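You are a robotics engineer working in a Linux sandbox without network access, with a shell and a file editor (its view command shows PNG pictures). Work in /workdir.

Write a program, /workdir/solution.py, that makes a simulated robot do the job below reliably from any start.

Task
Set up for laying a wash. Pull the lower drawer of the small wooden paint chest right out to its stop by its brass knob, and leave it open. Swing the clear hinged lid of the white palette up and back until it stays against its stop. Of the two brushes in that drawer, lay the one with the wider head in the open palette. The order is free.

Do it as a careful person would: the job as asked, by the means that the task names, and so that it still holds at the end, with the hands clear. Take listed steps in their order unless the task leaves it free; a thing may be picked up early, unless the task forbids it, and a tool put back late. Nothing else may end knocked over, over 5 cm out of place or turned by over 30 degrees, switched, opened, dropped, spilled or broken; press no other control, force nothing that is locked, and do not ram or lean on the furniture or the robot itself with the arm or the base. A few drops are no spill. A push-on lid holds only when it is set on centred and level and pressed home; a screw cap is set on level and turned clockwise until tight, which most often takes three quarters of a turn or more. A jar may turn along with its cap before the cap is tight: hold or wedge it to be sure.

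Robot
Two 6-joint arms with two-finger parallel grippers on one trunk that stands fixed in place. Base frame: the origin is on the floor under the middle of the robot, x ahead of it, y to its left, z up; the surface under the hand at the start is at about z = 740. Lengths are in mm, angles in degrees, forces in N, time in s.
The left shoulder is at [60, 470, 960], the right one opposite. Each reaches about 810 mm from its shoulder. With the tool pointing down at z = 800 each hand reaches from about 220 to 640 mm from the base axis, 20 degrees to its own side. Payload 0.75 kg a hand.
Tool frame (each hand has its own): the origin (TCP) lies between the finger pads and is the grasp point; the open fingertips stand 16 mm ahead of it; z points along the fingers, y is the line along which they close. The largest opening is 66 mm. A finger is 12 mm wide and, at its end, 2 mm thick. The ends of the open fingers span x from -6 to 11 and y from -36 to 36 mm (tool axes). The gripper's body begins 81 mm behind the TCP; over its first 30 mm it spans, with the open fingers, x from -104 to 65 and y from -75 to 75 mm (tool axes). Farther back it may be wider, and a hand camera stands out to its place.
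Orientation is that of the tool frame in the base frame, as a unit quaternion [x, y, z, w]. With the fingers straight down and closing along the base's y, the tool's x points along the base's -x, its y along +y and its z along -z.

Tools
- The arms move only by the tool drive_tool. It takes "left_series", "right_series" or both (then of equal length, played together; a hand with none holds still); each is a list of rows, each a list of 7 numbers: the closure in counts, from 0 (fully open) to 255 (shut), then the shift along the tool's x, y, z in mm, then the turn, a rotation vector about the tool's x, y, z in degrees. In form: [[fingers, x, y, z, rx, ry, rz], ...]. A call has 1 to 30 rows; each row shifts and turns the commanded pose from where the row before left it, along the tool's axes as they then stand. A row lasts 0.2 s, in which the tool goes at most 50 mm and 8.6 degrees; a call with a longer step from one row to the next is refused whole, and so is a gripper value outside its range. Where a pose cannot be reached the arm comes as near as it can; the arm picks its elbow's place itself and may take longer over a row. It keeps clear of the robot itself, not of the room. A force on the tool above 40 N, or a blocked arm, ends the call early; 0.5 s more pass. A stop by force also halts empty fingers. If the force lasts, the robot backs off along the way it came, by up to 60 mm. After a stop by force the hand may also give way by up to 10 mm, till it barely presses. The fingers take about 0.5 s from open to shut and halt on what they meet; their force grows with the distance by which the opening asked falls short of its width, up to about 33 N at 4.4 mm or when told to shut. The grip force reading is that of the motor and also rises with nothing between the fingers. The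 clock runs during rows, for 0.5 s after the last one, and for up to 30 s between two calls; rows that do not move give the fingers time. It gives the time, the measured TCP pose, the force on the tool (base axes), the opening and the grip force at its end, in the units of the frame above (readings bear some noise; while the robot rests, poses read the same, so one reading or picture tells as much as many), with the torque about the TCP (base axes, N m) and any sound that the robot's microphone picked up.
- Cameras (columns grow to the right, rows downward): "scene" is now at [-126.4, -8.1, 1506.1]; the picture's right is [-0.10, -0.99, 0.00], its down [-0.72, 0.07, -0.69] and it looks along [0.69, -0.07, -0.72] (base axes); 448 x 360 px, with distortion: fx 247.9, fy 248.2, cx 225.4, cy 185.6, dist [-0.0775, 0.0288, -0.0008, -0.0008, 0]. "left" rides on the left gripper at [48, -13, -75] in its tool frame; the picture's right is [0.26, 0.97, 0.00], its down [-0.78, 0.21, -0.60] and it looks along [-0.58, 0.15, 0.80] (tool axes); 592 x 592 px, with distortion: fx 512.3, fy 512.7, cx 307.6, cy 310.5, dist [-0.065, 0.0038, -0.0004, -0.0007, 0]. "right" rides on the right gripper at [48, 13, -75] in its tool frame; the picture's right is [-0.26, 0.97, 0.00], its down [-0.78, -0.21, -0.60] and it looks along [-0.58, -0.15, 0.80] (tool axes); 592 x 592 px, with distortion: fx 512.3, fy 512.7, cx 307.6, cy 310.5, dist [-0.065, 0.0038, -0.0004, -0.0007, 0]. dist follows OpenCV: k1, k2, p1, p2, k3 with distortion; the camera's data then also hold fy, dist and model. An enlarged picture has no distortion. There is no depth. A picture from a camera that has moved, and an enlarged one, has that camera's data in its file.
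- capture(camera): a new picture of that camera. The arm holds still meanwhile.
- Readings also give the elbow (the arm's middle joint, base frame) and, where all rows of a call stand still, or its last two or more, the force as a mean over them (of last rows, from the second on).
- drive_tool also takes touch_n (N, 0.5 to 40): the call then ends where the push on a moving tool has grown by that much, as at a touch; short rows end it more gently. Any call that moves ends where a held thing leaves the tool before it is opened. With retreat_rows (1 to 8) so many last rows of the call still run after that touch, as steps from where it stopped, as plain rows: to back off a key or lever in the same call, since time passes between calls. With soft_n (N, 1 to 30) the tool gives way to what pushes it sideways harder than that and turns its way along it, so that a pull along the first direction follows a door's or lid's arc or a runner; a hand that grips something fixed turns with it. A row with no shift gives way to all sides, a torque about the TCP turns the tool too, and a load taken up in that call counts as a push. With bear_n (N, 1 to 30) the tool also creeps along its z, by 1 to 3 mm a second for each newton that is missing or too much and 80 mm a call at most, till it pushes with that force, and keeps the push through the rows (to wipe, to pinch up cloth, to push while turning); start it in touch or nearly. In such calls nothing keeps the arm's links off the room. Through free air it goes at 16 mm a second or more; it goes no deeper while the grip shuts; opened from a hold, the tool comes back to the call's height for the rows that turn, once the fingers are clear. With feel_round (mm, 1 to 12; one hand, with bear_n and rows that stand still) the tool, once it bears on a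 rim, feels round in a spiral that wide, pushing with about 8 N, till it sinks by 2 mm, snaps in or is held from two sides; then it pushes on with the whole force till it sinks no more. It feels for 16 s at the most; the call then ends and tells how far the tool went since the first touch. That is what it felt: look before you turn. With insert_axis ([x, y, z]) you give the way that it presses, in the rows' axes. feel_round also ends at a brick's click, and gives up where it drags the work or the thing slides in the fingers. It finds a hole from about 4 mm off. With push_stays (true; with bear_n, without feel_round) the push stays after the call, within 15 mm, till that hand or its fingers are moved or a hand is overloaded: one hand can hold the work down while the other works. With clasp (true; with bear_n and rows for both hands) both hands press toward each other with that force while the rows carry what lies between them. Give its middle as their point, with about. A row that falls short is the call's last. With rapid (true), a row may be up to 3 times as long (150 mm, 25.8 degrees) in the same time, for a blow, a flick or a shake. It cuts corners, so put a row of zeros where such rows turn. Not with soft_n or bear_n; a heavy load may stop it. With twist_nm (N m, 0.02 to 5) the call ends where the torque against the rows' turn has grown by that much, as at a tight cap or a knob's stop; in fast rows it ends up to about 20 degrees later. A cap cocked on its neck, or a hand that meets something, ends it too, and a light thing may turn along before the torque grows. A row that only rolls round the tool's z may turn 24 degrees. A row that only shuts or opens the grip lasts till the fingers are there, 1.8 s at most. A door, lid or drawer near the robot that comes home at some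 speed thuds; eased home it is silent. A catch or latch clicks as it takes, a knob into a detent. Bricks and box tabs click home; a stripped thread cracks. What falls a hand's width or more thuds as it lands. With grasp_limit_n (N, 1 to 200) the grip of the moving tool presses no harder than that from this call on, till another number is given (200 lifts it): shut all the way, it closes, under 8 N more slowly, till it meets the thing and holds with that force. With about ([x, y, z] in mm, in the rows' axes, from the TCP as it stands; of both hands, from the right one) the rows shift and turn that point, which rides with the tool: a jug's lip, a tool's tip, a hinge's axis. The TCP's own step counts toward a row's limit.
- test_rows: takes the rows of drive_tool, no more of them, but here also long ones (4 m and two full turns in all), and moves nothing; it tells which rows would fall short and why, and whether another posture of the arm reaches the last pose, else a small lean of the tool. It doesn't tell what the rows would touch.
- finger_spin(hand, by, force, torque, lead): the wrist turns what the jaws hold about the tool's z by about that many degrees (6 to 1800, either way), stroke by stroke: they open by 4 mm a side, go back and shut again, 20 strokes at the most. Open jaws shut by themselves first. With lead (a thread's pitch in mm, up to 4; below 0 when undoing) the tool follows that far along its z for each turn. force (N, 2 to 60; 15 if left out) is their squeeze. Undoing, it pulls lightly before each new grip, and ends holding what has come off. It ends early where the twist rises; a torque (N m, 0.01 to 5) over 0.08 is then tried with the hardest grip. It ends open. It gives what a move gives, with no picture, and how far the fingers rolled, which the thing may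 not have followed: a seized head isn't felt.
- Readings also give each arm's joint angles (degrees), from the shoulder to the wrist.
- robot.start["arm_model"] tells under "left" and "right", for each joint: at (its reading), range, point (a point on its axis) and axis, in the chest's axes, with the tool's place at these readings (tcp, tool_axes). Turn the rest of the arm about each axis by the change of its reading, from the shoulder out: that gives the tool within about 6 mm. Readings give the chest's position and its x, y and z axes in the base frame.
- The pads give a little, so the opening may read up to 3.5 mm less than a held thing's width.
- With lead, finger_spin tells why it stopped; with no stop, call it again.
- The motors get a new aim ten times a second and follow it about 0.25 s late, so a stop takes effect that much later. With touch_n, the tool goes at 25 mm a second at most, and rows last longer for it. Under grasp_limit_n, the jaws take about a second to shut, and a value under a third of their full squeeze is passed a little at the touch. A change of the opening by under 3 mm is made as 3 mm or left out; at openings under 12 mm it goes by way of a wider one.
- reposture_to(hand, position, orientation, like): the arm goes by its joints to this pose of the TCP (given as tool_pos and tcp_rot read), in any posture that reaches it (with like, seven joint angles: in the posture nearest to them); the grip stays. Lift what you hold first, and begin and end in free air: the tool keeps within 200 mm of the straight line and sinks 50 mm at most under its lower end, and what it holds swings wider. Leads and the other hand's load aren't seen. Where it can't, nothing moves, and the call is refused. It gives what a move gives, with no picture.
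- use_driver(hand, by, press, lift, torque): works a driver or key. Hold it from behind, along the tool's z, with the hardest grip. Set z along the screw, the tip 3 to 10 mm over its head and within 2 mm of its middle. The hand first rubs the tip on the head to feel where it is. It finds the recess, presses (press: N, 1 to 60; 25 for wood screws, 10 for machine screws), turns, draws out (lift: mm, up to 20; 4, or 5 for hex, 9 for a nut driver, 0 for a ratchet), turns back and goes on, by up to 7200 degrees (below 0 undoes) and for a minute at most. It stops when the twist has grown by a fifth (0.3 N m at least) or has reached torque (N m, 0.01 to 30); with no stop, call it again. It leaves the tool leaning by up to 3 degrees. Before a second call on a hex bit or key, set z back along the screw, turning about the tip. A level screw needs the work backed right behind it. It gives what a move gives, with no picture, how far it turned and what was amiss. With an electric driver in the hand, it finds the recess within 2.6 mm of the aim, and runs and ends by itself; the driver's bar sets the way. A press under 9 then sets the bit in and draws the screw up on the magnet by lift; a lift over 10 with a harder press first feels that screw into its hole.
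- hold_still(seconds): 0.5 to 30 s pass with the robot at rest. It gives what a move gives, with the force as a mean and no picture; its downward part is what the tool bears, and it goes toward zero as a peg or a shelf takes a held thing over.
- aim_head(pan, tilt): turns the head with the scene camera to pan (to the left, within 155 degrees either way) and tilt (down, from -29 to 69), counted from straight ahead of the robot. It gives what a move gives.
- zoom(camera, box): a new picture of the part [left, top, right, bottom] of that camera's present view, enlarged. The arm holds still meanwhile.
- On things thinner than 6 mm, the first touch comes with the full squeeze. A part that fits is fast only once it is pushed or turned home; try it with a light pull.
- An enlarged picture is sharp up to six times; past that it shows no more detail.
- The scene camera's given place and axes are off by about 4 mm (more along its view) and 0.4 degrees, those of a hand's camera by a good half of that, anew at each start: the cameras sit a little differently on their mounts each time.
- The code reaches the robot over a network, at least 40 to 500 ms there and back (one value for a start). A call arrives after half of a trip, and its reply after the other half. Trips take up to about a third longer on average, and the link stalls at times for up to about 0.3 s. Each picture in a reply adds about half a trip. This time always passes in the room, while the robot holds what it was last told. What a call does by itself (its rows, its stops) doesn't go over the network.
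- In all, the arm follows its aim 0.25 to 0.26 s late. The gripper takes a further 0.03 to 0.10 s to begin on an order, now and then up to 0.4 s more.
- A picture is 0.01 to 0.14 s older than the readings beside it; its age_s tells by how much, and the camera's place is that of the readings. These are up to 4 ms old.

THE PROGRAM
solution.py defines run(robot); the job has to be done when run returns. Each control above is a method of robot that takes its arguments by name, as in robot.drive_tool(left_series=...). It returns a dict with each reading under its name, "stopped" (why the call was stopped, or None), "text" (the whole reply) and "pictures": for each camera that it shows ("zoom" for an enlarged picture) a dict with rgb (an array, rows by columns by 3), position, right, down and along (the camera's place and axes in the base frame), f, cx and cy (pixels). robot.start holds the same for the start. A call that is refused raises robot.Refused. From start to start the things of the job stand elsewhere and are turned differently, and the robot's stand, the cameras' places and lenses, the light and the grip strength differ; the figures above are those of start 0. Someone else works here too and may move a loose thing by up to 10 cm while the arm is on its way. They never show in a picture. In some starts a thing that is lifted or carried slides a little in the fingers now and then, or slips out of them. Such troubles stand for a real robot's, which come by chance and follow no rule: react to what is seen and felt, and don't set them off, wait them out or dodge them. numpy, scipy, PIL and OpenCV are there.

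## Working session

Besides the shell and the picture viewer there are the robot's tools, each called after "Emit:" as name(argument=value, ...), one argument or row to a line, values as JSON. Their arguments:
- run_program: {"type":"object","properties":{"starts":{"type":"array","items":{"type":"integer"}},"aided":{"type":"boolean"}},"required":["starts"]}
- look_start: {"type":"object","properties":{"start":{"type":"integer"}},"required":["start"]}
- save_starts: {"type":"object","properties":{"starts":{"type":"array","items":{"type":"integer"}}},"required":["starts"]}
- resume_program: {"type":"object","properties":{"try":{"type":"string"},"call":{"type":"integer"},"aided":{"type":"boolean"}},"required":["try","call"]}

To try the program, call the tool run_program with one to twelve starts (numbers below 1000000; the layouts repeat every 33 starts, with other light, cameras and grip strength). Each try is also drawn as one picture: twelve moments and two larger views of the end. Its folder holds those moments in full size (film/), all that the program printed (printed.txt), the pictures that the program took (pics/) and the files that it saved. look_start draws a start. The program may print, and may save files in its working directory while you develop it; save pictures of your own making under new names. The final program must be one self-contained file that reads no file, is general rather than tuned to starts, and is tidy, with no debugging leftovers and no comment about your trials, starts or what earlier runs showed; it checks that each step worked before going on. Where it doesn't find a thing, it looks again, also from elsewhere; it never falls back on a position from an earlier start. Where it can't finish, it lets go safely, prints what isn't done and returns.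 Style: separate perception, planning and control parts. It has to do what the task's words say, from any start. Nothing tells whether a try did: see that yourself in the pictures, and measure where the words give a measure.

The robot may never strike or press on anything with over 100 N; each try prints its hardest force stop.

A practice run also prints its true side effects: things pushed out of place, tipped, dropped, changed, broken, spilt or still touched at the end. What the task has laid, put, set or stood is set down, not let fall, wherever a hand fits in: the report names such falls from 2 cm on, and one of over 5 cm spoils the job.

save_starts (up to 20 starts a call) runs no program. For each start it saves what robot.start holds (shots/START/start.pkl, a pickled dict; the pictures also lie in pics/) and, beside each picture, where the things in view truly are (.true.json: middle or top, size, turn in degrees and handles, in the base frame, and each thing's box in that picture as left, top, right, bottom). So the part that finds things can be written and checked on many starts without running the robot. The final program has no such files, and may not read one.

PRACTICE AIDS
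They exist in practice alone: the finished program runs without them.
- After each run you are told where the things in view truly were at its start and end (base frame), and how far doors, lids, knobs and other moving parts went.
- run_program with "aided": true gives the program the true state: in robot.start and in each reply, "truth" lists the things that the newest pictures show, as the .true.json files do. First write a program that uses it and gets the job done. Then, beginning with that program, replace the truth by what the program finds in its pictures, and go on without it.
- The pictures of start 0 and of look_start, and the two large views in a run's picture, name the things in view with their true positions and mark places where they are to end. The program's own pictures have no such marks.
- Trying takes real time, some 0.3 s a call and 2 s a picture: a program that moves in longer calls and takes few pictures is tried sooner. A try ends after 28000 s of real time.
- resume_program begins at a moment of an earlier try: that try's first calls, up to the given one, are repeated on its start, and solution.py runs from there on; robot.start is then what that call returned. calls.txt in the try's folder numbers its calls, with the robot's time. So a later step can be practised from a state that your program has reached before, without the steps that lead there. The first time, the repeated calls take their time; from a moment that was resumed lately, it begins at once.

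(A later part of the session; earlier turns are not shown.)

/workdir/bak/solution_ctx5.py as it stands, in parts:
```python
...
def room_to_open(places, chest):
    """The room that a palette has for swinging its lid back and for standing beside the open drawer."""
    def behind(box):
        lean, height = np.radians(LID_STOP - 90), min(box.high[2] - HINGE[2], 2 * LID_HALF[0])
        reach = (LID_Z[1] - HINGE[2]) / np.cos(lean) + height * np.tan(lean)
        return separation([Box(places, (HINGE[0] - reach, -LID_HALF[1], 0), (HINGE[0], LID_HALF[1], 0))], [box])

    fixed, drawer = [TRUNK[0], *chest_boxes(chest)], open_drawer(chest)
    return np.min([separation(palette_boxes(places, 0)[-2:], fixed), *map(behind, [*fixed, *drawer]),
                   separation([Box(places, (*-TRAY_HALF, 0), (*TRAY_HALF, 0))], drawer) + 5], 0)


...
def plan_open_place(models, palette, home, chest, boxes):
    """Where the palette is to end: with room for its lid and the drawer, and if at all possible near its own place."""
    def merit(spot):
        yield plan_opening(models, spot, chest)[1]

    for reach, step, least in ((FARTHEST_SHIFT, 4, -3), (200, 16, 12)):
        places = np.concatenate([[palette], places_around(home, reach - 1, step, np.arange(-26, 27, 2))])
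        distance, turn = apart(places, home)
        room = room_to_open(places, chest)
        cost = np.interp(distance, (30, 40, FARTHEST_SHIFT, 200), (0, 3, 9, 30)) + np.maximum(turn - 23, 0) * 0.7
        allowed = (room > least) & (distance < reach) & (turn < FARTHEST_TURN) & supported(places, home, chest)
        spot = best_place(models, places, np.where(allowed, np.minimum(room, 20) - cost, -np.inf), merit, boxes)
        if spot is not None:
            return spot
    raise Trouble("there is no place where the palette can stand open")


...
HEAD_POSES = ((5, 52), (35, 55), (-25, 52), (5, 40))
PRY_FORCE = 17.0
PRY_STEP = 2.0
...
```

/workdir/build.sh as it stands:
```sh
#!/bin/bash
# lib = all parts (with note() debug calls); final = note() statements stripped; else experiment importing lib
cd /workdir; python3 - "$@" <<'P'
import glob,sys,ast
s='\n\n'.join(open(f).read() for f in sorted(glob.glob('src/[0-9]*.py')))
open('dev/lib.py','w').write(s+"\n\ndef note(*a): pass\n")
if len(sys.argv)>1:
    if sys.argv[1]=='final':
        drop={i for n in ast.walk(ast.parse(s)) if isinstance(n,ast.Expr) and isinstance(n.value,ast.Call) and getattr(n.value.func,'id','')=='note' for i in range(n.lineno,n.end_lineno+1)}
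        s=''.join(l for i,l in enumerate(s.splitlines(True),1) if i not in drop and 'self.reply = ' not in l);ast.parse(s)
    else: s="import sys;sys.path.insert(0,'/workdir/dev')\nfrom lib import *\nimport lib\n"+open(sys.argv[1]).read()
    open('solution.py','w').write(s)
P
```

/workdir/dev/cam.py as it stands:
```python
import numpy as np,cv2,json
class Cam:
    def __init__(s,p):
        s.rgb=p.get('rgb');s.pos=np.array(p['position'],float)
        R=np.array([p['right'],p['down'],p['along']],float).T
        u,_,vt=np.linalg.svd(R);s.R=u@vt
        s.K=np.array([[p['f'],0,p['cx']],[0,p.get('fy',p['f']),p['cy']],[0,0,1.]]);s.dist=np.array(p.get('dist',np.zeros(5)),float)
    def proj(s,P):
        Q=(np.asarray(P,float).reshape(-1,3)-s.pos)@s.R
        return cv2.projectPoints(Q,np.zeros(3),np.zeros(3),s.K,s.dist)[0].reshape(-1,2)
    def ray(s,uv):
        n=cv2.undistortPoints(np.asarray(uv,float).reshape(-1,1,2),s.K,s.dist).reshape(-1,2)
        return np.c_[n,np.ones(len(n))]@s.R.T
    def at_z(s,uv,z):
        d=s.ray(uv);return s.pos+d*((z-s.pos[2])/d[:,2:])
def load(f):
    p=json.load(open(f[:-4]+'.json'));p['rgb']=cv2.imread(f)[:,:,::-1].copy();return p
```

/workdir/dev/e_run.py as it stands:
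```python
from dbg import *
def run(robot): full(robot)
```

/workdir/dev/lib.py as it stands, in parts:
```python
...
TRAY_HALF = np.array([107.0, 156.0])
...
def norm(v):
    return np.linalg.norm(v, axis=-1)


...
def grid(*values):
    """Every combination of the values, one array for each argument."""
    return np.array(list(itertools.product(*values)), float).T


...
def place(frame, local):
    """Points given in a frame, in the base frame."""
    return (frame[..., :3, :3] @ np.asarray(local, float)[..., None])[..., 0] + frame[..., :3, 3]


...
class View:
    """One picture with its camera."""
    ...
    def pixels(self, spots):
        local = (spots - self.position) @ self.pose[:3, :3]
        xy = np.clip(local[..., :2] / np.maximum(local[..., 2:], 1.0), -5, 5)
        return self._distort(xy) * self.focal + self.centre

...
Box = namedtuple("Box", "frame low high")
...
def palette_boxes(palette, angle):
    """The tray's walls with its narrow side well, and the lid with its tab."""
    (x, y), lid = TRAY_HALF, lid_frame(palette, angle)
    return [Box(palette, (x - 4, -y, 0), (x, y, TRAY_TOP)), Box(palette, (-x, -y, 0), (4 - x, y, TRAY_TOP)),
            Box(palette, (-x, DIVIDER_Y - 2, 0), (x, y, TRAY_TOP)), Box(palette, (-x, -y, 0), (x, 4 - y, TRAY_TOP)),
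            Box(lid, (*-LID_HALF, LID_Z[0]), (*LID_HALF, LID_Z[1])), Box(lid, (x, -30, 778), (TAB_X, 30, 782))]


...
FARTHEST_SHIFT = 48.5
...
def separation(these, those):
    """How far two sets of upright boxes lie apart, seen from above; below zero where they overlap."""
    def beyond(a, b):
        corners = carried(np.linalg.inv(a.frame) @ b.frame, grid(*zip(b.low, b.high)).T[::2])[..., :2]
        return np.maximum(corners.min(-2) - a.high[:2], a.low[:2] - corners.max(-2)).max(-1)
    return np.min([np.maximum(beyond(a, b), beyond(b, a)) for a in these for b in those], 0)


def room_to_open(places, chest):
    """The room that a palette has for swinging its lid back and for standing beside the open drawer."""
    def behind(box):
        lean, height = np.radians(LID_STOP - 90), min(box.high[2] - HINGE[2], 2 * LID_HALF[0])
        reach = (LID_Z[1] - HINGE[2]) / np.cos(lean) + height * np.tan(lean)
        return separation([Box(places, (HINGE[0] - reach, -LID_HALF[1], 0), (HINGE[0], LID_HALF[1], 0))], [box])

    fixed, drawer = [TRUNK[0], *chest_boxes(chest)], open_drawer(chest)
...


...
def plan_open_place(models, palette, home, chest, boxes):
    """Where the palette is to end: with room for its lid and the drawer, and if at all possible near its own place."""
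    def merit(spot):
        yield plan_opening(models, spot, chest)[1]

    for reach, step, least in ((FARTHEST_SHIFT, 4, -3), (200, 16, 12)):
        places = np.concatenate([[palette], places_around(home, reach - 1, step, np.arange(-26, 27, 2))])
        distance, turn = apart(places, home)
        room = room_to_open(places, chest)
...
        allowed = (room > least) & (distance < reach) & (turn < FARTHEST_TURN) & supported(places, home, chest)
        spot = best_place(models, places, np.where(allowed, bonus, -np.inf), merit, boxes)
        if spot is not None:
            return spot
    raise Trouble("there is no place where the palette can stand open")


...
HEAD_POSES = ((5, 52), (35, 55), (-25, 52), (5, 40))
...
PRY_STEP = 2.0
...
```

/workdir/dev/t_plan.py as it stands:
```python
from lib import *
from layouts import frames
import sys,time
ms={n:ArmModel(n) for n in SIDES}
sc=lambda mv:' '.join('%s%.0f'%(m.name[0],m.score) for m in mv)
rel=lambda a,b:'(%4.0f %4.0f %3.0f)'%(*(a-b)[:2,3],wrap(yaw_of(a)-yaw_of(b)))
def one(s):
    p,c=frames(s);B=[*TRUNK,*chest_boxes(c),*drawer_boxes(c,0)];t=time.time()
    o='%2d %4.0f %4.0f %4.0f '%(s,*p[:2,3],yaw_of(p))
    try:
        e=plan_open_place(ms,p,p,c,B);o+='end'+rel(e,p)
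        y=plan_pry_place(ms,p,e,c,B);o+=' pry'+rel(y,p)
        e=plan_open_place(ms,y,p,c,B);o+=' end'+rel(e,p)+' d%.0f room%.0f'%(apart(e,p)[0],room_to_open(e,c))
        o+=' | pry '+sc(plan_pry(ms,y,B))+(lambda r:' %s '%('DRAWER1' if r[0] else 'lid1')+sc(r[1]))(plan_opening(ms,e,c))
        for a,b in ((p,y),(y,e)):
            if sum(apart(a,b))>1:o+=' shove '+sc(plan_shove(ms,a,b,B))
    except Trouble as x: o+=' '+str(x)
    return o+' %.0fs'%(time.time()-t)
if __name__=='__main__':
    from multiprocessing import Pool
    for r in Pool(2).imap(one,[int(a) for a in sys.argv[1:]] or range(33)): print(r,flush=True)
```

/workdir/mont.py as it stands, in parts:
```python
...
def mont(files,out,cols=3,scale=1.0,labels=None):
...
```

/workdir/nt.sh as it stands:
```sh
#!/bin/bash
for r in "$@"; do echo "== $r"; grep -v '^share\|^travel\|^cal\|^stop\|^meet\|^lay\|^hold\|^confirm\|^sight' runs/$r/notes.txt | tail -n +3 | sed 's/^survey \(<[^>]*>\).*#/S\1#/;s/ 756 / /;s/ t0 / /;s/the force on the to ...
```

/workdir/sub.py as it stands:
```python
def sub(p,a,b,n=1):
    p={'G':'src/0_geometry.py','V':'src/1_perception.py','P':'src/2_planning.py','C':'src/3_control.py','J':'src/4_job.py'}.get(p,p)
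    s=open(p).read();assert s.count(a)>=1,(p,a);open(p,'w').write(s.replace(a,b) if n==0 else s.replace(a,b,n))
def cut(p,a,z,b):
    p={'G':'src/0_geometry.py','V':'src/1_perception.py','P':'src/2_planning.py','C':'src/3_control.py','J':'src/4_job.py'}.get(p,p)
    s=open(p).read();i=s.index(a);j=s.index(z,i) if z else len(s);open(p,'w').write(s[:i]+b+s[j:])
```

View /workdir/v/a.png

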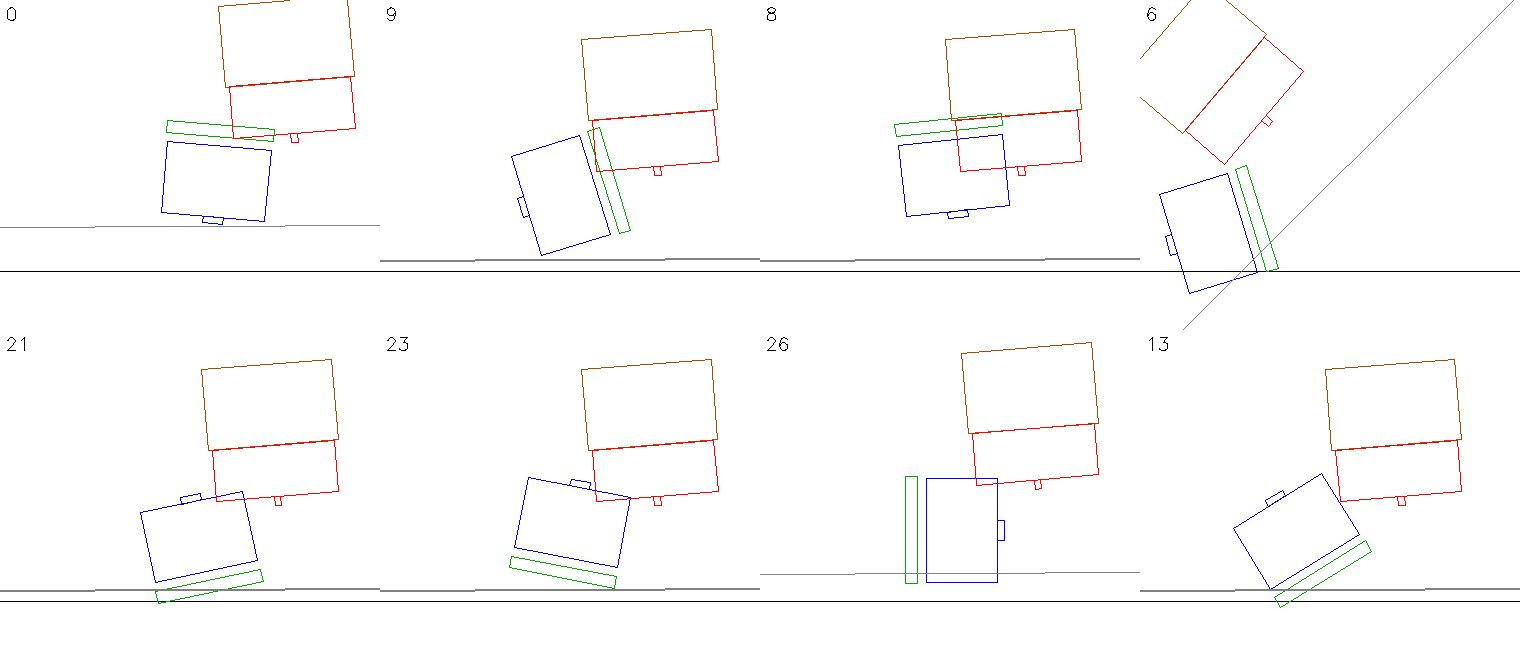

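```bash
cd /workdir; python3 - <<'E'
from sub import *
sub('P','''    return np.min([separation(palette_boxes(places, 0)[-2:], fixed), *map(behind, [*fixed, *drawer]),
                   separation([Box(places, (*-TRAY_HALF, 0), (*TRAY_HALF, 0))], drawer) + 5], 0)
''','''    beside_drawer = np.min([separation([Box(places, (*-TRAY_HALF, 0), (*TRAY_HALF, 0))], drawer), *map(behind, drawer)], 0)
    return np.min([separation(palette_boxes(places, 0)[-2:], fixed), *map(behind, fixed), beside_drawer + 5], 0)
''')
sub('P','''        cost = np.interp(distance, (30, 40, FARTHEST_SHIFT, 200), (0, 3, 9, 30)) + np.maximum(turn - 23, 0) * 0.7
''','''        bonus = (np.interp(room, (-3, 8, 20), (-16, 8, 20)) - np.maximum(turn - 23, 0) * 0.7
                 - np.interp(distance, (30, 40, 44, FARTHEST_SHIFT, 200), (0, 3, 8, 24, 45)))
''')
sub('P','np.where(allowed, np.minimum(room, 20) - cost, -np.inf)','np.where(allowed, bonus, -np.inf)')
sub('J','PRY_FORCE = 17.0','PRY_FORCE = 16.0')
E
./build.sh dev/e_run.py; cd dev; OMP_NUM_THREADS=1 python3 t_plan.py 0 9 21 23 26 13 8 22
```

```text
 0  447  -77  175 end( -36   16 -16) pry( -36   16 -16) end( -36   16 -16) d39 room9 | pry l23 r23 DRAWER1 r15 r17 shove l22 r22 2s
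 9  405   29  107 end( -24   36  16) pry(   0    0   0) end( -24   36  16) d43 room3 | pry l21 r23 lid1 r24 l25 r40 shove l23 r23 3s
21  371  -26   12 end(  -8    0 -12) pry(   0    0  12) end(  -8    0 -12) d8 room7 | pry l21 r22 lid1 r27 l19 shove l23 r21 shove l23 r15 4s
23  414   -7  -11 end(   4   40 -24) pry(   4   40 -24) end(   4   40 -24) d40 room4 | pry r21 l23 lid1 r27 r21 shove r22 l22 2s
26  391  -35  -90 end( -24   20 -10) pry(   0    0 -24) end( -16   28 -18) d32 room10 | pry r21 l23 lid1 r26 r29 l39 shove r18 l5 shove r23 l17 21s
13  387  103   32 end(  12   32 -22) pry(   0    0   0) end(  12   32 -22) d34 room20 | pry l21 r24 lid1 r27 r24 shove l23 r23 2s
 8  465  -11 -174 end( -64  144   8) pry(   0    0   0) end( -64  144   8) d158 room21 | pry r23 l20 lid1 r27 l23 shove r22 l19 3s
22  396   18 -141 end( -16   28  22) pry(   0    0   0) end( -16   28  22) d32 room8 | pry r22 l22 lid1 r26 r25 l41 shove r23 l21 3s
```

Emit:
run_program(
  starts=[33,41,42,43,47,48,51,63,67,82],
  aided=true,
)

```text
start 33: the program ran to its end; ended at 781 s after 325 calls; force stops 0; side effects: none; picture: runs/053_start33/film.png
truly, at the start (base frame, mm): lower paint drawer middle [834.0, -291.0, 769.0], slid to 0.0 (shut 0.0, open 155.0); palette lid middle [444.0, -77.0, 784.0], turned to -0.0 degrees (shut 0.0, open 109.0); palette middle [447.0, -77.0, 756.0], turned 175.0 degrees
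truly, at the end (base frame, mm): lower paint drawer middle [679.0, -303.0, 769.0], slid to 153.9 (shut 0.0, open 155.0); palette lid middle [571.0, -127.0, 853.0], turned to 109.0 degrees (shut 0.0, open 109.0); wide wash brush middle [414.0, -36.0, 751.0], turned -86.0 degrees; palette middle [409.0, -50.0, 756.0], turned 155.0 degrees
truly, parts that move: lower paint drawer slides from 0 (shut) to 155 (open) mm: 0 at the start, 0 to 155 on the way, 153.9 at the end; palette lid turns from 0 (shut) to 109 (open) degrees: -0 at the start, -0 to 109 on the way, 109 at the end; upper paint drawer slides from 0 (shut) to 155 (open) mm: 0 at the start, 0 to 0 on the way, 0 at the end
Trouble: stopped in row 7 (right hand): the held thing left the tool; the commanded pose is now the measured one
Trouble: stopped in row 6 (right hand): the held thing left the tool; the commanded pose is now the measured one
Done.

start 41: the program ran to its end; ended at 1515 s after 535 calls; force stops 1, the hardest at 40 N; side effects: palette was pushed out of place; picture: runs/053_start41/film.png
truly, at the start (base frame, mm): lower paint drawer middle [734.0, -191.0, 769.0], slid to 0.0 (shut 0.0, open 155.0); palette lid middle [462.0, -12.0, 784.0], turned to -0.0 degrees (shut 0.0, open 109.0); palette middle [465.0, -11.0, 756.0], turned -174.0 degrees
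truly, at the end (base frame, mm): lower paint drawer middle [577.0, -206.0, 769.0], slid to 154.8 (shut 0.0, open 155.0); palette lid middle [533.0, 185.0, 853.0], turned to 109.0 degrees (shut 0.0, open 109.0); wide wash brush middle [362.0, 133.0, 752.0], turned 142.0 degrees; palette middle [366.0, 117.0, 756.0], turned -158.0 degrees
truly, parts that move: lower paint drawer slides from 0 (shut) to 155 (open) mm: 0 at the start, 0 to 155 on the way, 154.8 at the end; palette lid turns from 0 (shut) to 109 (open) degrees: -0 at the start, -0 to 109 on the way, 109 at the end; upper paint drawer slides from 0 (shut) to 155 (open) mm: 0 at the start, 0 to 0 on the way, 0 at the end; bucket handle turns from -36 (shut) to 100 (open) degrees: -36 at the start, -36 to -36 on the way, -36 at the end
Trouble: stopped in row 18 (right hand): the force on the tool passed its limit at 40 N (the readings are from after the stop); the commanded pose is now the measured one
Done.

start 42: the program ran to its end; ended at 1033 s after 363 calls; force stops 0; side effects: none; picture: runs/053_start42/film.png
truly, at the start (base frame, mm): lower paint drawer middle [734.0, -241.0, 769.0], slid to 0.0 (shut 0.0, open 155.0); palette lid middle [404.0, 32.0, 784.0], turned to -0.0 degrees (shut 0.0, open 109.0); palette middle [405.0, 29.0, 756.0], turned 107.0 degrees
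truly, at the end (base frame, mm): lower paint drawer middle [568.0, -260.0, 769.0], slid to 154.7 (shut 0.0, open 155.0); palette lid middle [469.0, -85.0, 853.0], turned to 109.0 degrees (shut 0.0, open 109.0); wide wash brush middle [389.0, 82.0, 750.0], turned -179.0 degrees; palette middle [379.0, 71.0, 756.0], turned 120.0 degrees
truly, parts that move: lower paint drawer slides from 0 (shut) to 155 (open) mm: 0 at the start, 0 to 155 on the way, 154.7 at the end; palette lid turns from 0 (shut) to 109 (open) degrees: -0 at the start, -0 to 109 on the way, 109 at the end; upper paint drawer slides from 0 (shut) to 155 (open) mm: 0 at the start, 0 to 0 on the way, 0 at the end
Done.

start 43: the program ran to its end; ended at 1187 s after 495 calls; force stops 0; side effects: none; picture: runs/053_start43/film.png
truly, at the start (base frame, mm): lower paint drawer middle [835.0, -240.0, 769.0], slid to 0.0 (shut 0.0, open 155.0); palette lid middle [451.0, -10.0, 784.0], turned to -0.0 degrees (shut 0.0, open 109.0); palette middle [450.0, -7.0, 756.0], turned -70.0 degrees
truly, at the end (base frame, mm): lower paint drawer middle [678.0, -254.0, 769.0], slid to 154.8 (shut 0.0, open 155.0); palette lid middle [375.0, 167.0, 853.0], turned to 109.0 degrees (shut 0.0, open 109.0); wide wash brush middle [430.0, -2.0, 752.0], turned -126.0 degrees; palette middle [447.0, 2.0, 756.0], turned -66.0 degrees
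truly, parts that move: lower paint drawer slides from 0 (shut) to 155 (open) mm: 0 at the start, 0 to 155 on the way, 154.8 at the end; palette lid turns from 0 (shut) to 109 (open) degrees: -0 at the start, -0 to 109 on the way, 109 at the end; upper paint drawer slides from 0 (shut) to 155 (open) mm: 0 at the start, 0 to 0 on the way, 0 at the end
Trouble: no hand can get at the brush
Trouble: no hand can get at the brush
Trouble: no hand can get at the brush
Trouble: no hand can get at the brush
Trouble: no hand can get at the brush
Trouble: no hand can get at the brush
Trouble: no hand can get at the brush
Trouble: no hand can get at the brush
Trouble: no hand can get at the brush
Trouble: no hand can get at the brush
Trouble: no hand can get at the brush
Trouble: no hand can get at the brush
Not done: the wide brush is not in the palette

start 47: the program ran to its end; ended at 1093 s after 416 calls; force stops 0; side effects: none; picture: runs/053_start47/film.png
truly, at the start (base frame, mm): lower paint drawer middle [734.0, -291.0, 769.0], slid to 0.0 (shut 0.0, open 155.0); palette lid middle [417.0, 100.0, 784.0], turned to -0.0 degrees (shut 0.0, open 109.0); palette middle [414.0, 99.0, 756.0], turned 28.0 degrees
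truly, at the end (base frame, mm): lower paint drawer middle [578.0, -305.0, 769.0], slid to 153.7 (shut 0.0, open 155.0); palette lid middle [217.0, 78.0, 853.0], turned to 109.0 degrees (shut 0.0, open 109.0); wide wash brush middle [372.0, 80.0, 750.0], turned -85.0 degrees; palette middle [396.0, 97.0, 756.0], turned 6.0 degrees
truly, parts that move: lower paint drawer slides from 0 (shut) to 155 (open) mm: 0 at the start, 0 to 155 on the way, 153.7 at the end; palette lid turns from 0 (shut) to 109 (open) degrees: -0 at the start, -0 to 109 on the way, 109 at the end; upper paint drawer slides from 0 (shut) to 155 (open) mm: 0 at the start, 0 to 0 on the way, 0 at the end; dryer switch slides from 0 (shut) to 12 (open) mm: 0 at the start, 0 to 0 on the way, 0 at the end; easel frame turns from 0 (shut) to 7 (open) degrees: 0 at the start, 0 to 0 on the way, 0 at the end
Trouble: the palette does not lie as it did
Done.

start 48: the program ran to its end; ended at 685 s after 257 calls; force stops 0; side effects: none; picture: runs/053_start48/film.png
truly, at the start (base frame, mm): lower paint drawer middle [784.0, -191.0, 769.0], slid to 0.0 (shut 0.0, open 155.0); palette lid middle [414.0, 217.0, 784.0], turned to -0.0 degrees (shut 0.0, open 109.0); palette middle [416.0, 220.0, 756.0], turned -128.0 degrees
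truly, at the end (base frame, mm): lower paint drawer middle [628.0, -206.0, 769.0], slid to 154.9 (shut 0.0, open 155.0); palette lid middle [525.0, 364.0, 853.0], turned to 109.0 degrees (shut 0.0, open 109.0); wide wash brush middle [407.0, 225.0, 750.0], turned 142.0 degrees; palette middle [417.0, 220.0, 756.0], turned -127.0 degrees
truly, parts that move: lower paint drawer slides from 0 (shut) to 155 (open) mm: 0 at the start, 0 to 155 on the way, 154.9 at the end; palette lid turns from 0 (shut) to 109 (open) degrees: -0 at the start, -0 to 109 on the way, 109 at the end; upper paint drawer slides from 0 (shut) to 155 (open) mm: 0 at the start, 0 to 0 on the way, 0 at the end
Done.

start 51: the program ran to its end; ended at 2532 s after 877 calls; force stops 0; side effects: none; picture: runs/053_start51/film.png
truly, at the start (base frame, mm): lower paint drawer middle [735.0, -290.0, 769.0], slid to 0.0 (shut 0.0, open 155.0); palette lid middle [468.0, 76.0, 784.0], turned to -0.0 degrees (shut 0.0, open 109.0); palette middle [471.0, 76.0, 756.0], turned -173.0 degrees
truly, at the end (base frame, mm): lower paint drawer middle [577.0, -304.0, 769.0], slid to 153.8 (shut 0.0, open 155.0); palette lid middle [658.0, 94.0, 853.0], turned to 109.0 degrees (shut 0.0, open 109.0); wide wash brush middle [452.0, 80.0, 751.0], turned -98.0 degrees; palette middle [480.0, 65.0, 756.0], turned -171.0 degrees
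truly, parts that move: lower paint drawer slides from 0 (shut) to 155 (open) mm: 0 at the start, 0 to 155 on the way, 153.8 at the end; palette lid turns from 0 (shut) to 109 (open) degrees: -0 at the start, -0 to 109 on the way, 109 at the end; upper paint drawer slides from 0 (shut) to 155 (open) mm: 0 at the start, 0 to 0 on the way, 0 at the end; easel frame turns from 0 (shut) to 7 (open) degrees: 0 at the start, 0 to 0 on the way, 0 at the end
Trouble: stopped in row 6 (right hand): the held thing left the tool; the commanded pose is now the measured one
Trouble: the wide brush is not to be seen
Trouble: the wide brush is not to be seen
Trouble: the wide brush is not to be seen
Trouble: the wide brush is not to be seen
Trouble: the wide brush is not to be seen
Trouble: the wide brush is not to be seen
Trouble: the wide brush is not to be seen
Trouble: the wide brush is not to be seen
Trouble: the wide brush is not to be seen
Trouble: the wide brush is not to be seen
Trouble: the wide brush is not to be seen
Trouble: the wide brush is not to be seen
Not done: the wide brush is not in the palette

start 63: the program ran to its end; ended at 2682 s after 945 calls; force stops 1, the hardest at 40 N; side effects: lower drawer was not taken as far as it goes; picture: runs/053_start63/film.png
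truly, at the start (base frame, mm): lower paint drawer middle [784.0, -241.0, 769.0], slid to 0.0 (shut 0.0, open 155.0); palette lid middle [411.0, 72.0, 784.0], turned to -0.0 degrees (shut 0.0, open 109.0); palette middle [408.0, 72.0, 756.0], turned 3.0 degrees
truly, at the end (base frame, mm): lower paint drawer middle [784.0, -241.0, 769.0], slid to 0.0 (shut 0.0, open 155.0); palette lid middle [410.0, 81.0, 784.0], turned to -0.0 degrees (shut 0.0, open 109.0); palette middle [407.0, 81.0, 756.0], turned 11.0 degrees
truly, parts that move: lower paint drawer slides from 0 (shut) to 155 (open) mm: 0 at the start, 0 to 0 on the way, 0 at the end; palette lid turns from 0 (shut) to 109 (open) degrees: -0 at the start, -0 to 0.1 on the way, -0 at the end; upper paint drawer slides from 0 (shut) to 155 (open) mm: 0 at the start, 0 to 0 on the way, 0 at the end; dryer switch slides from 0 (shut) to 12 (open) mm: 0 at the start, 0 to 0 on the way, 0 at the end; easel frame turns from 0 (shut) to 7 (open) degrees: 0 at the start, 0 to 0 on the way, 0 at the end
Trouble: stopped in row 12 (right hand): the force on the tool passed its limit at 40 N (the readings are from after the stop); the commanded pose is now the measured one
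Not done: the lid is not open; the drawer is not pulled out; the wide brush is not in the palette

start 67: the program ran to its end; ended at 2073 s after 808 calls; force stops 0; side effects: none; picture: runs/053_start67/film.png
truly, at the start (base frame, mm): lower paint drawer middle [735.0, -290.0, 769.0], slid to 0.0 (shut 0.0, open 155.0); palette lid middle [421.0, 101.0, 784.0], turned to -0.0 degrees (shut 0.0, open 109.0); palette middle [419.0, 103.0, 756.0], turned -55.0 degrees
truly, at the end (base frame, mm): lower paint drawer middle [576.0, -304.0, 769.0], slid to 154.7 (shut 0.0, open 155.0); palette lid middle [331.0, 257.0, 853.0], turned to 109.0 degrees (shut 0.0, open 109.0); wide wash brush middle [415.0, 104.0, 752.0], turned -102.0 degrees; palette middle [433.0, 109.0, 756.0], turned -55.0 degrees
truly, parts that move: lower paint drawer slides from 0 (shut) to 155 (open) mm: 0 at the start, 0 to 155 on the way, 154.7 at the end; palette lid turns from 0 (shut) to 109 (open) degrees: -0 at the start, -0 to 109 on the way, 109 at the end; upper paint drawer slides from 0 (shut) to 155 (open) mm: 0 at the start, 0 to 0 on the way, 0 at the end; easel frame turns from 0 (shut) to 7 (open) degrees: 0 at the start, 0 to 0 on the way, 0 at the end
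Trouble: the wide brush is not to be seen
Trouble: the wide brush is not to be seen
Trouble: the wide brush is not to be seen
Trouble: the wide brush is not to be seen
Trouble: the wide brush is not to be seen
Trouble: the wide brush is not to be seen
Trouble: the wide brush is not to be seen
Trouble: the wide brush is not to be seen
Trouble: the wide brush is not to be seen
Trouble: the wide brush is not to be seen
Trouble: the wide brush is not to be seen
Trouble: the wide brush is not to be seen
Trouble: the wide brush is not to be seen
Not done: the wide brush is not in the palette

start 82: the program ran to its end; ended at 1586 s after 663 calls; force stops 0; side effects: none; picture: runs/053_start82/film.png
truly, at the start (base frame, mm): lower paint drawer middle [784.0, -241.0, 769.0], slid to 0.0 (shut 0.0, open 155.0); palette lid middle [403.0, 29.0, 784.0], turned to -0.0 degrees (shut 0.0, open 109.0); palette middle [404.0, 32.0, 756.0], turned -110.0 degrees
truly, at the end (base frame, mm): lower paint drawer middle [627.0, -256.0, 769.0], slid to 153.7 (shut 0.0, open 155.0); palette lid middle [508.0, 207.0, 853.0], turned to 109.0 degrees (shut 0.0, open 109.0); wide wash brush middle [373.0, 50.0, 751.0], turned -52.0 degrees; palette middle [403.0, 60.0, 756.0], turned -126.0 degrees
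truly, parts that move: lower paint drawer slides from 0 (shut) to 155 (open) mm: 0 at the start, 0 to 155 on the way, 153.7 at the end; palette lid turns from 0 (shut) to 109 (open) degrees: -0 at the start, -0 to 109 on the way, 109 at the end; upper paint drawer slides from 0 (shut) to 155 (open) mm: 0 at the start, 0 to 0 on the way, 0 at the end; easel frame turns from 0 (shut) to 7 (open) degrees: 0 at the start, 0 to 0 on the way, 0 at the end; bucket handle turns from -36 (shut) to 100 (open) degrees: -36 at the start, -36 to -36 on the way, -36 at the end
Trouble: no hand can get at the brush
Trouble: no hand can get at the brush
Trouble: the wide brush is not to be seen
Trouble: the wide brush is not to be seen
Trouble: no hand can get at the brush
Trouble: the wide brush is not to be seen
Trouble: the wide brush is not to be seen
Trouble: the wide brush is not to be seen
Trouble: the wide brush is not to be seen
Trouble: no hand can get at the brush
Trouble: the wide brush is not to be seen
Trouble: no hand can get at the brush
Not done: the wide brush is not in the palette
```

```bash
cd /workdir; for s in 43 51 67 82; do echo == $s; grep -A12 '^down' runs/053_start$s/notes.txt | grep -v '^share\|^travel\|^stop' | cut -c1-120; done; N=24 ./nt.sh 053_start63; N=22 ./nt.sh 053_start42 053_start47 | grep -v pulling
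```

```text
== 43
down [0.34 0.70 2.7] T[447 2 756 y-66.0 t0 lid 109.0 dr 154.8]
survey <445 6 y-66.4> <718 -246 y4.7> 1.4 154.0 #252 T[447 2 756 y-66.0 t0 lid 109.0 dr 154.8]
brush <448 26 y52.0> 750.0 0.00 
brush <702 -227 y-82.0> 762.0 13.4 
brush <702 -226 y-84.0> 762.0 13.0 
brush <702 -226 y-84.0> 762.0 17.4 
TROUBLE no hand can get at the brush <move_brush pick plan_pick> #265 
== 51
down [-0.10 0.28 2.4] T[480 65 756 y-171.0 t0 lid 109.0 dr 153.8]
survey <476 71 y-170.8> <613 -288 y4.7> 1.4 150.0 #389 T[480 65 756 y-171.0 t0 lid 109.0 dr 153.8]
brush <454 118 y-98.0> 750.0 0.00 
brush <597 -270 y-84.0> 762.0 13.0 
brush <602 -278 y-84.0> 762.0 12.0 
brush <602 -275 y-86.0> 762.0 13.0 
brush <454 117 y-98.0> 750.0 0.00 
brush <454 118 y-98.0> 750.0 4.0 
brush <454 121 y-94.0> 746.0 0.00 
brush <457 120 y-98.0> 746.0 1.0 
== 67
down [1.1 2.5 3.9] T[433 109 756 y-55.0 t0 lid 109.0 dr 154.7]
survey <429 111 y-55.5> <614 -299 y4.3> 1.4 156.0 #268 T[433 109 756 y-55.0 t0 lid 109.0 dr 154.7]
brush <423 156 y78.0> 750.0 0.00 
brush <596 -279 y-84.0> 762.0 13.0 
brush <596 -279 y-84.0> 762.0 12.0 
brush <599 -278 y-86.0> 762.0 12.4 
brush <418 132 y78.0> 750.0 0.00 
brush <417 128 y78.0> 750.0 0.00 
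brush <424 157 y78.0> 746.0 0.00 
brush <417 120 y74.0> 746.0 34.0 
== 82
down [0.72 1.3 2.5] T[403 60 756 y-126.0 t0 lid 109.0 dr 153.7]
survey <394 56 y-125.5> <661 -253 y5.0> 1.5 154.0 #266 T[403 60 756 y-126.0 t0 lid 109.0 dr 153.7]
brush <345 69 y-52.0> 750.0 0.00 
brush <645 -236 y-84.0> 762.0 14.0 
brush <645 -238 y-84.0> 762.0 13.0 
brush <643 -236 y-84.0> 762.0 21.4 
TROUBLE no hand can get at the brush <move_brush pick plan_pick> #279 
== 053_start63
S<398 75 y2.5>#93 T[408 72 y3.0 lid -0.0 dr 0.0]
shove <398 75 y14.5> [l23 r23] 
S<393 74 y14.4>#123 T[404 72 y15.0 lid -0.0 dr 0.0]
pry [l19 r23] 
S<389 76 y15.4>#153 T[400 73 y16.0 lid -0.0 dr 0.0]
shove <401 86 y10.5> [l23 r23] 
S<397 84 y10.8>#182 T[407 81 y11.0 lid -0.0 dr 0.0]
swing [r24] 
S<397 86 y11.3>#213 T[408 84 y12.0 lid -0.0 dr 0.0]
shove <397 86 y23.3> [l23 r23] 
S<393 84 y23.3>#243 T[403 82 y24.0 lid -0.0 dr 0.0]
pry [l21 r23] 
S<388 81 y24.4>#275 T[399 78 y25.0 lid -0.0 dr 0.0]
shove <401 86 y10.5> [l23 r23] 
S<397 83 y10.7>#305 T[408 80 y11.0 lid -0.0 dr 0.0]
swing [r24] 
S<396 86 y11.2>#333 T[407 84 y11.0 lid -0.0 dr 0.0]
shove <396 86 y23.2> [l23 r23] 
S<391 83 y23.1>#363 T[402 81 y23.0 lid -0.0 dr 0.0]
pry [l21 r23] 
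S<388 83 y24.4>#395 T[398 81 y25.0 lid -0.0 dr 0.0]
shove <401 86 y10.5> [l23 r23] 
S<397 83 y11.0>#425 T[407 81 y11.0 lid -0.0 dr 0.0]
swing [r24] 
== 053_start42
S<395 31 y106.8>#89 T[405 29 y107.0 lid -0.0 dr 0.0]
pry [l21 r22] 
S<393 32 y107.0>#120 T[404 30 y107.0 lid 2.6 dr 0.0]
shove <371 71 y118.8> [l23 r21] 
S<371 69 y119.5>#151 T[380 68 y119.0 lid 2.5 dr 0.0]
swing [l25 r40] 
S<369 72 y120.4>#199 T[379 71 y120.0 lid 109.0 dr 0.0]
knob r24 [8.5 -4.9 -0.96] 
S<369 72 y120.4>#237 T[379 71 y120.0 lid 109.0 dr 155.0]
knob r24 [0.79 -6.7 -0.74] 
S<369 72 y120.4>#271 T[379 71 y120.0 lid 109.0 dr 155.0]
knob r26 [2.1 -7.7 -0.95] 
== 053_start47
S<406 101 y27.3>#91 T[414 99 y28.0 lid -0.0 dr 0.0]
pry [l21 r24] 
S<402 101 y28.8>#123 T[410 98 y29.0 lid -0.0 dr 0.0]
shove <402 101 y9.3> [l23 r23] 
S<398 98 y9.6>#151 T[407 96 y10.0 lid -0.0 dr 0.0]
swing [r21] 
TROUBLE the palette does not lie as it did <open_up swing confirm_palette> #172 
S<391 103 y8.1>#186 T[399 100 y8.0 lid -0.0 dr 0.0]
shove <391 103 y20.1> [l23 r23] 
S<386 102 y20.1>#218 T[394 99 y20.0 lid -0.0 dr 0.0]
pry [l21 r23] 
S<388 100 y21.0>#254 T[396 98 y21.0 lid 2.6 dr 0.0]
shove <390 101 y5.3> [l23 r23] 
S<387 99 y5.9>#286 T[396 97 y6.0 lid 2.6 dr 0.0]
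swing [r18] 
S<388 100 y6.0>#314 T[396 97 y6.0 lid 109.0 dr 0.0]
knob r27 [4.2 -1.9 2.6] 
```

```bash
cd /workdir; grep -n '^stop\|^pulling' runs/053_start42/notes.txt | cut -c1-60 | tr '\n' ';'; echo; grep -A4 '^swing' runs/053_start63/notes.txt | grep confirm | head -6; for s in 43 51 67 82; do n=$(grep -A12 '^down' runs/053_start$s/notes.txt | grep -o -m1 '#[0-9]*' | tr -d '#'); echo $s $n $(ls runs/053_start$s/pics/*.png | xargs -n1 basename | awk -F_ -v n=$n '$1+0>=n-5 && $1+0<=n+5'); done; cat mont.py; cat dev/t_b2.py
```

```text
37:pulling 2 18.1 0.00 18.7 ;38:pulling 3 62.0 0.00 18.7 ;39:pulling 4 107.1 0.00 18.7 ;40:pulling 5 147.3 0.00 18.7 ;41:pulling 6 149.5 0.00 18.7 ;42:pulling 7 149.3 3.2 18.7 ;45:stop 147.0 147.0 ;49:pulling 2 149.1 0.00 18.7 ;50:pulling 3 149.1 0.00 18.7 ;51:pulling 4 149.1 0.00 18.7 ;52:pulling 5 148.9 4.1 18.9 ;55:stop 147.0 147.0 ;59:pulling 2 148.4 0.00 18.5 ;60:pulling 3 148.5 0.00 18.5 ;61:pulling 4 148.6 0.00 18.5 ;62:pulling 5 148.3 4.1 18.5 ;65:stop 149.0 149.0 ;82:stop 149.0 149.0 ;
confirm 0.92 0.18 0.30 
confirm 0.92 0.18 0.37 
confirm 0.92 3.5 3.2 
confirm 0.92 0.07 0.39 
confirm 0.92 0.06 0.41 
confirm 0.92 4.7 4.2 
43 252 252_zoom.png 253_zoom.png 254_zoom.png 255_zoom.png 256_zoom.png 257_scene.png
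51 389 392_zoom.png 393_zoom.png 394_zoom.png
67 268 270_zoom.png 271_zoom.png 272_zoom.png 273_zoom.png
82 266 261_zoom.png 262_zoom.png 263_zoom.png 264_zoom.png 265_zoom.png 266_scene.png 267_zoom.png 268_zoom.png
import sys,cv2,numpy as np
def mont(files,out,cols=3,scale=1.0,labels=None):
    ims=[cv2.imread(f) if isinstance(f,str) else f for f in files]
    ims=[cv2.resize(i,None,fx=scale,fy=scale,interpolation=cv2.INTER_AREA if scale<1 else cv2.INTER_CUBIC) for i in ims]
    h=max(i.shape[0] for i in ims);w=max(i.shape[1] for i in ims)
    rows=(len(ims)+cols-1)//cols
    M=np.zeros((rows*h,cols*w,3),np.uint8)
    for k,i in enumerate(ims):
        r,c=divmod(k,cols);M[r*h:r*h+i.shape[0],c*w:c*w+i.shape[1]]=i
        lab=labels[k] if labels else (files[k][-34:] if isinstance(files[k],str) else str(k))
        cv2.putText(M,lab,(c*w+4,r*h+14),cv2.FONT_HERSHEY_SIMPLEX,0.45,(0,255,255),1)
    cv2.imwrite(out,M)
if __name__=='__main__':
    mont(sys.argv[4:],sys.argv[1],int(sys.argv[2]),float(sys.argv[3]))
from dbg import *
from cam import load
import glob,re
from multiprocessing import Pool
def one(d):
    o=[]
    js=sorted(glob.glob(d+'/job*.pkl'),key=lambda f:int(re.findall(r'\d+',f)[-1]));J=pickle.load(open(js[-1],'rb'))[0]
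    for f in sorted(glob.glob(d+'/pics/*zoom.png')):
        v=View(load(f))
        for nm,spot in (('pal',place(J['palette'],744*Z)),('dr',place(J['chest'],[-50,0,756]))):
            c=v.pixels(spot+grid((-170,170),(-190,190),(0,)).T);m=(c.min(0)+c.max(0))/2
            prev=f[:-12]+'%03d_scene.png'%(int(f[-12:-9])-(1 if nm=='pal' else 2));prev2=f[:-12]+'%03d_zoom.png'%(int(f[-12:-9])-(2 if nm=='pal' else 3))
            if int(f[-12:-9])>200 and glob.glob(prev) and glob.glob(prev2) and norm(m-v.size/2)<40 and (np.ptp(c,axis=0)/v.size).max()<1.15:
                o.append('%s %s %s '%(d[-11:],f[-12:-9],nm)+' '.join('(%s w%.0f b%.2f)'%(fmt(b.frame),b.width,ferrule(v,b.frame)[0]) for b in find_brushes(v,spot+6*Z,200)))
    for f in sorted(glob.glob(d+'/pics/*zoom.png'))[2:4]:
        v=View(load(f));p=pickle.load(open(js[0],'rb'))[0]['palette']
        if norm(v.pixels(place(p,771*Z))-v.size/2)<60: o.append('(tray '+fmt([(lambda r:(mismatch(r[0],p),r[1]))(fit_tray(v,p@flat_pose(5,y,2))) for y in (-30,-15,0,15,30)]));break
    return o
if __name__=='__main__':
    for o in Pool(2).map(one,glob.glob('/workdir/runs/04[46]*')): print('\n'.join(x for x in o if '(' in x))
    v=View(load('/workdir/runs/046_start17/pics/014_zoom.png'))
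    for g in (flat_pose(411,49,-93),flat_pose(380,49,-93),flat_pose(355,49,-93)): print(fmt(fit_tray(v,g)))
```

```bash
cd /workdir; for s in 43 51 67 82; do echo $s $(ls runs/053_start$s/pics/*.png | xargs -n1 basename | awk -F_ -v n=$(grep -A12 '^down' runs/053_start$s/notes.txt | grep -o -m1 '#[0-9]*' | tr -d '#') '$1+0>=n && $1+0<=n+22' | sed 's/.png//'); done
```

```text
43 252_zoom 253_zoom 254_zoom 255_zoom 256_zoom 257_scene 258_zoom 259_zoom 264_right
51 392_zoom 393_zoom 394_zoom 395_zoom 396_zoom 397_scene 398_zoom 399_zoom 407_right
67 270_zoom 271_zoom 272_zoom 273_zoom 274_zoom 275_scene 276_zoom 277_zoom 284_right
82 266_scene 267_zoom 268_zoom 276_right
```

```bash
cd /workdir; python3 mont.py v/a.png 2 1 runs/053_start43/pics/258_zoom.png runs/053_start51/pics/398_zoom.png runs/053_start67/pics/276_zoom.png runs/053_start82/pics/267_zoom.png; python3 -c "
import cv2;print(cv2.imread('v/a.png').shape)"
```

```text
(716, 896, 3)
```

View /workdir/v/a.png

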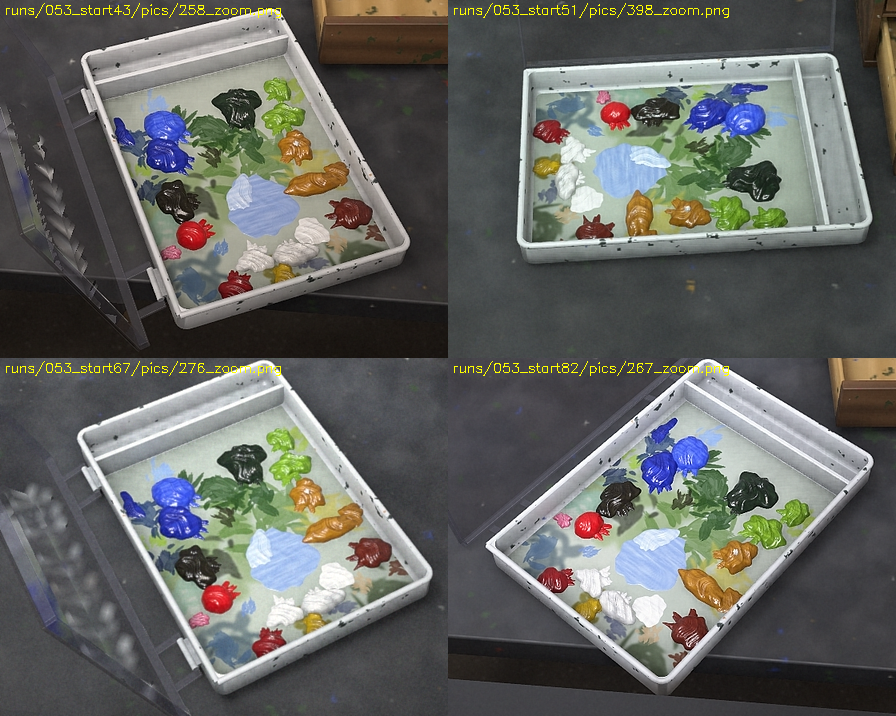

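```bash
cd /workdir/dev; cat > pairs.py <<'E'
from dbg import *
from cam import load
import glob,re,os
def views(d):
    js=sorted(glob.glob(d+'/job*.pkl'),key=lambda f:int(re.findall(r'\d+',f)[-1]));J=pickle.load(open(js[-1],'rb'))[0]
    out=[]
    for f in sorted(glob.glob(d+'/pics/*zoom.png')):
        n=int(os.path.basename(f).split('_')[0])
        if n<150 or not os.path.exists(d+'/pics/%03d_scene.png'%(n-1)) or not os.path.exists(d+'/pics/%03d_zoom.png'%(n-2)): continue
        v=View(load(f));c=v.pixels(place(J['palette'],744*Z)+grid((-170,170),(-190,190),(0,)).T);m=(c.min(0)+c.max(0))/2
        if norm(m-v.size/2)<40 and (np.ptp(c,axis=0)/v.size).max()<1.15: out.append(f)
    return J,out
if __name__=='__main__':
    R={}
    for d in sorted(glob.glob('/workdir/runs/04[68]*')+glob.glob('/workdir/runs/05[0234-9]*')):
        if not glob.glob(d+'/job*.pkl'): continue
        J,o=views(d)
        if len(o)>1: R[d]=(J,o)
    pickle.dump(R,open('pairs.pkl','wb'));print(len(R))
    import sys;sys.path.append('..');from mont import mont
    mont([R['/workdir/runs/053_start%d'%s][1][-1] for s in (43,51,67,82)],'../v/a.png',2)
E
python3 pairs.py
```

```text
36
```

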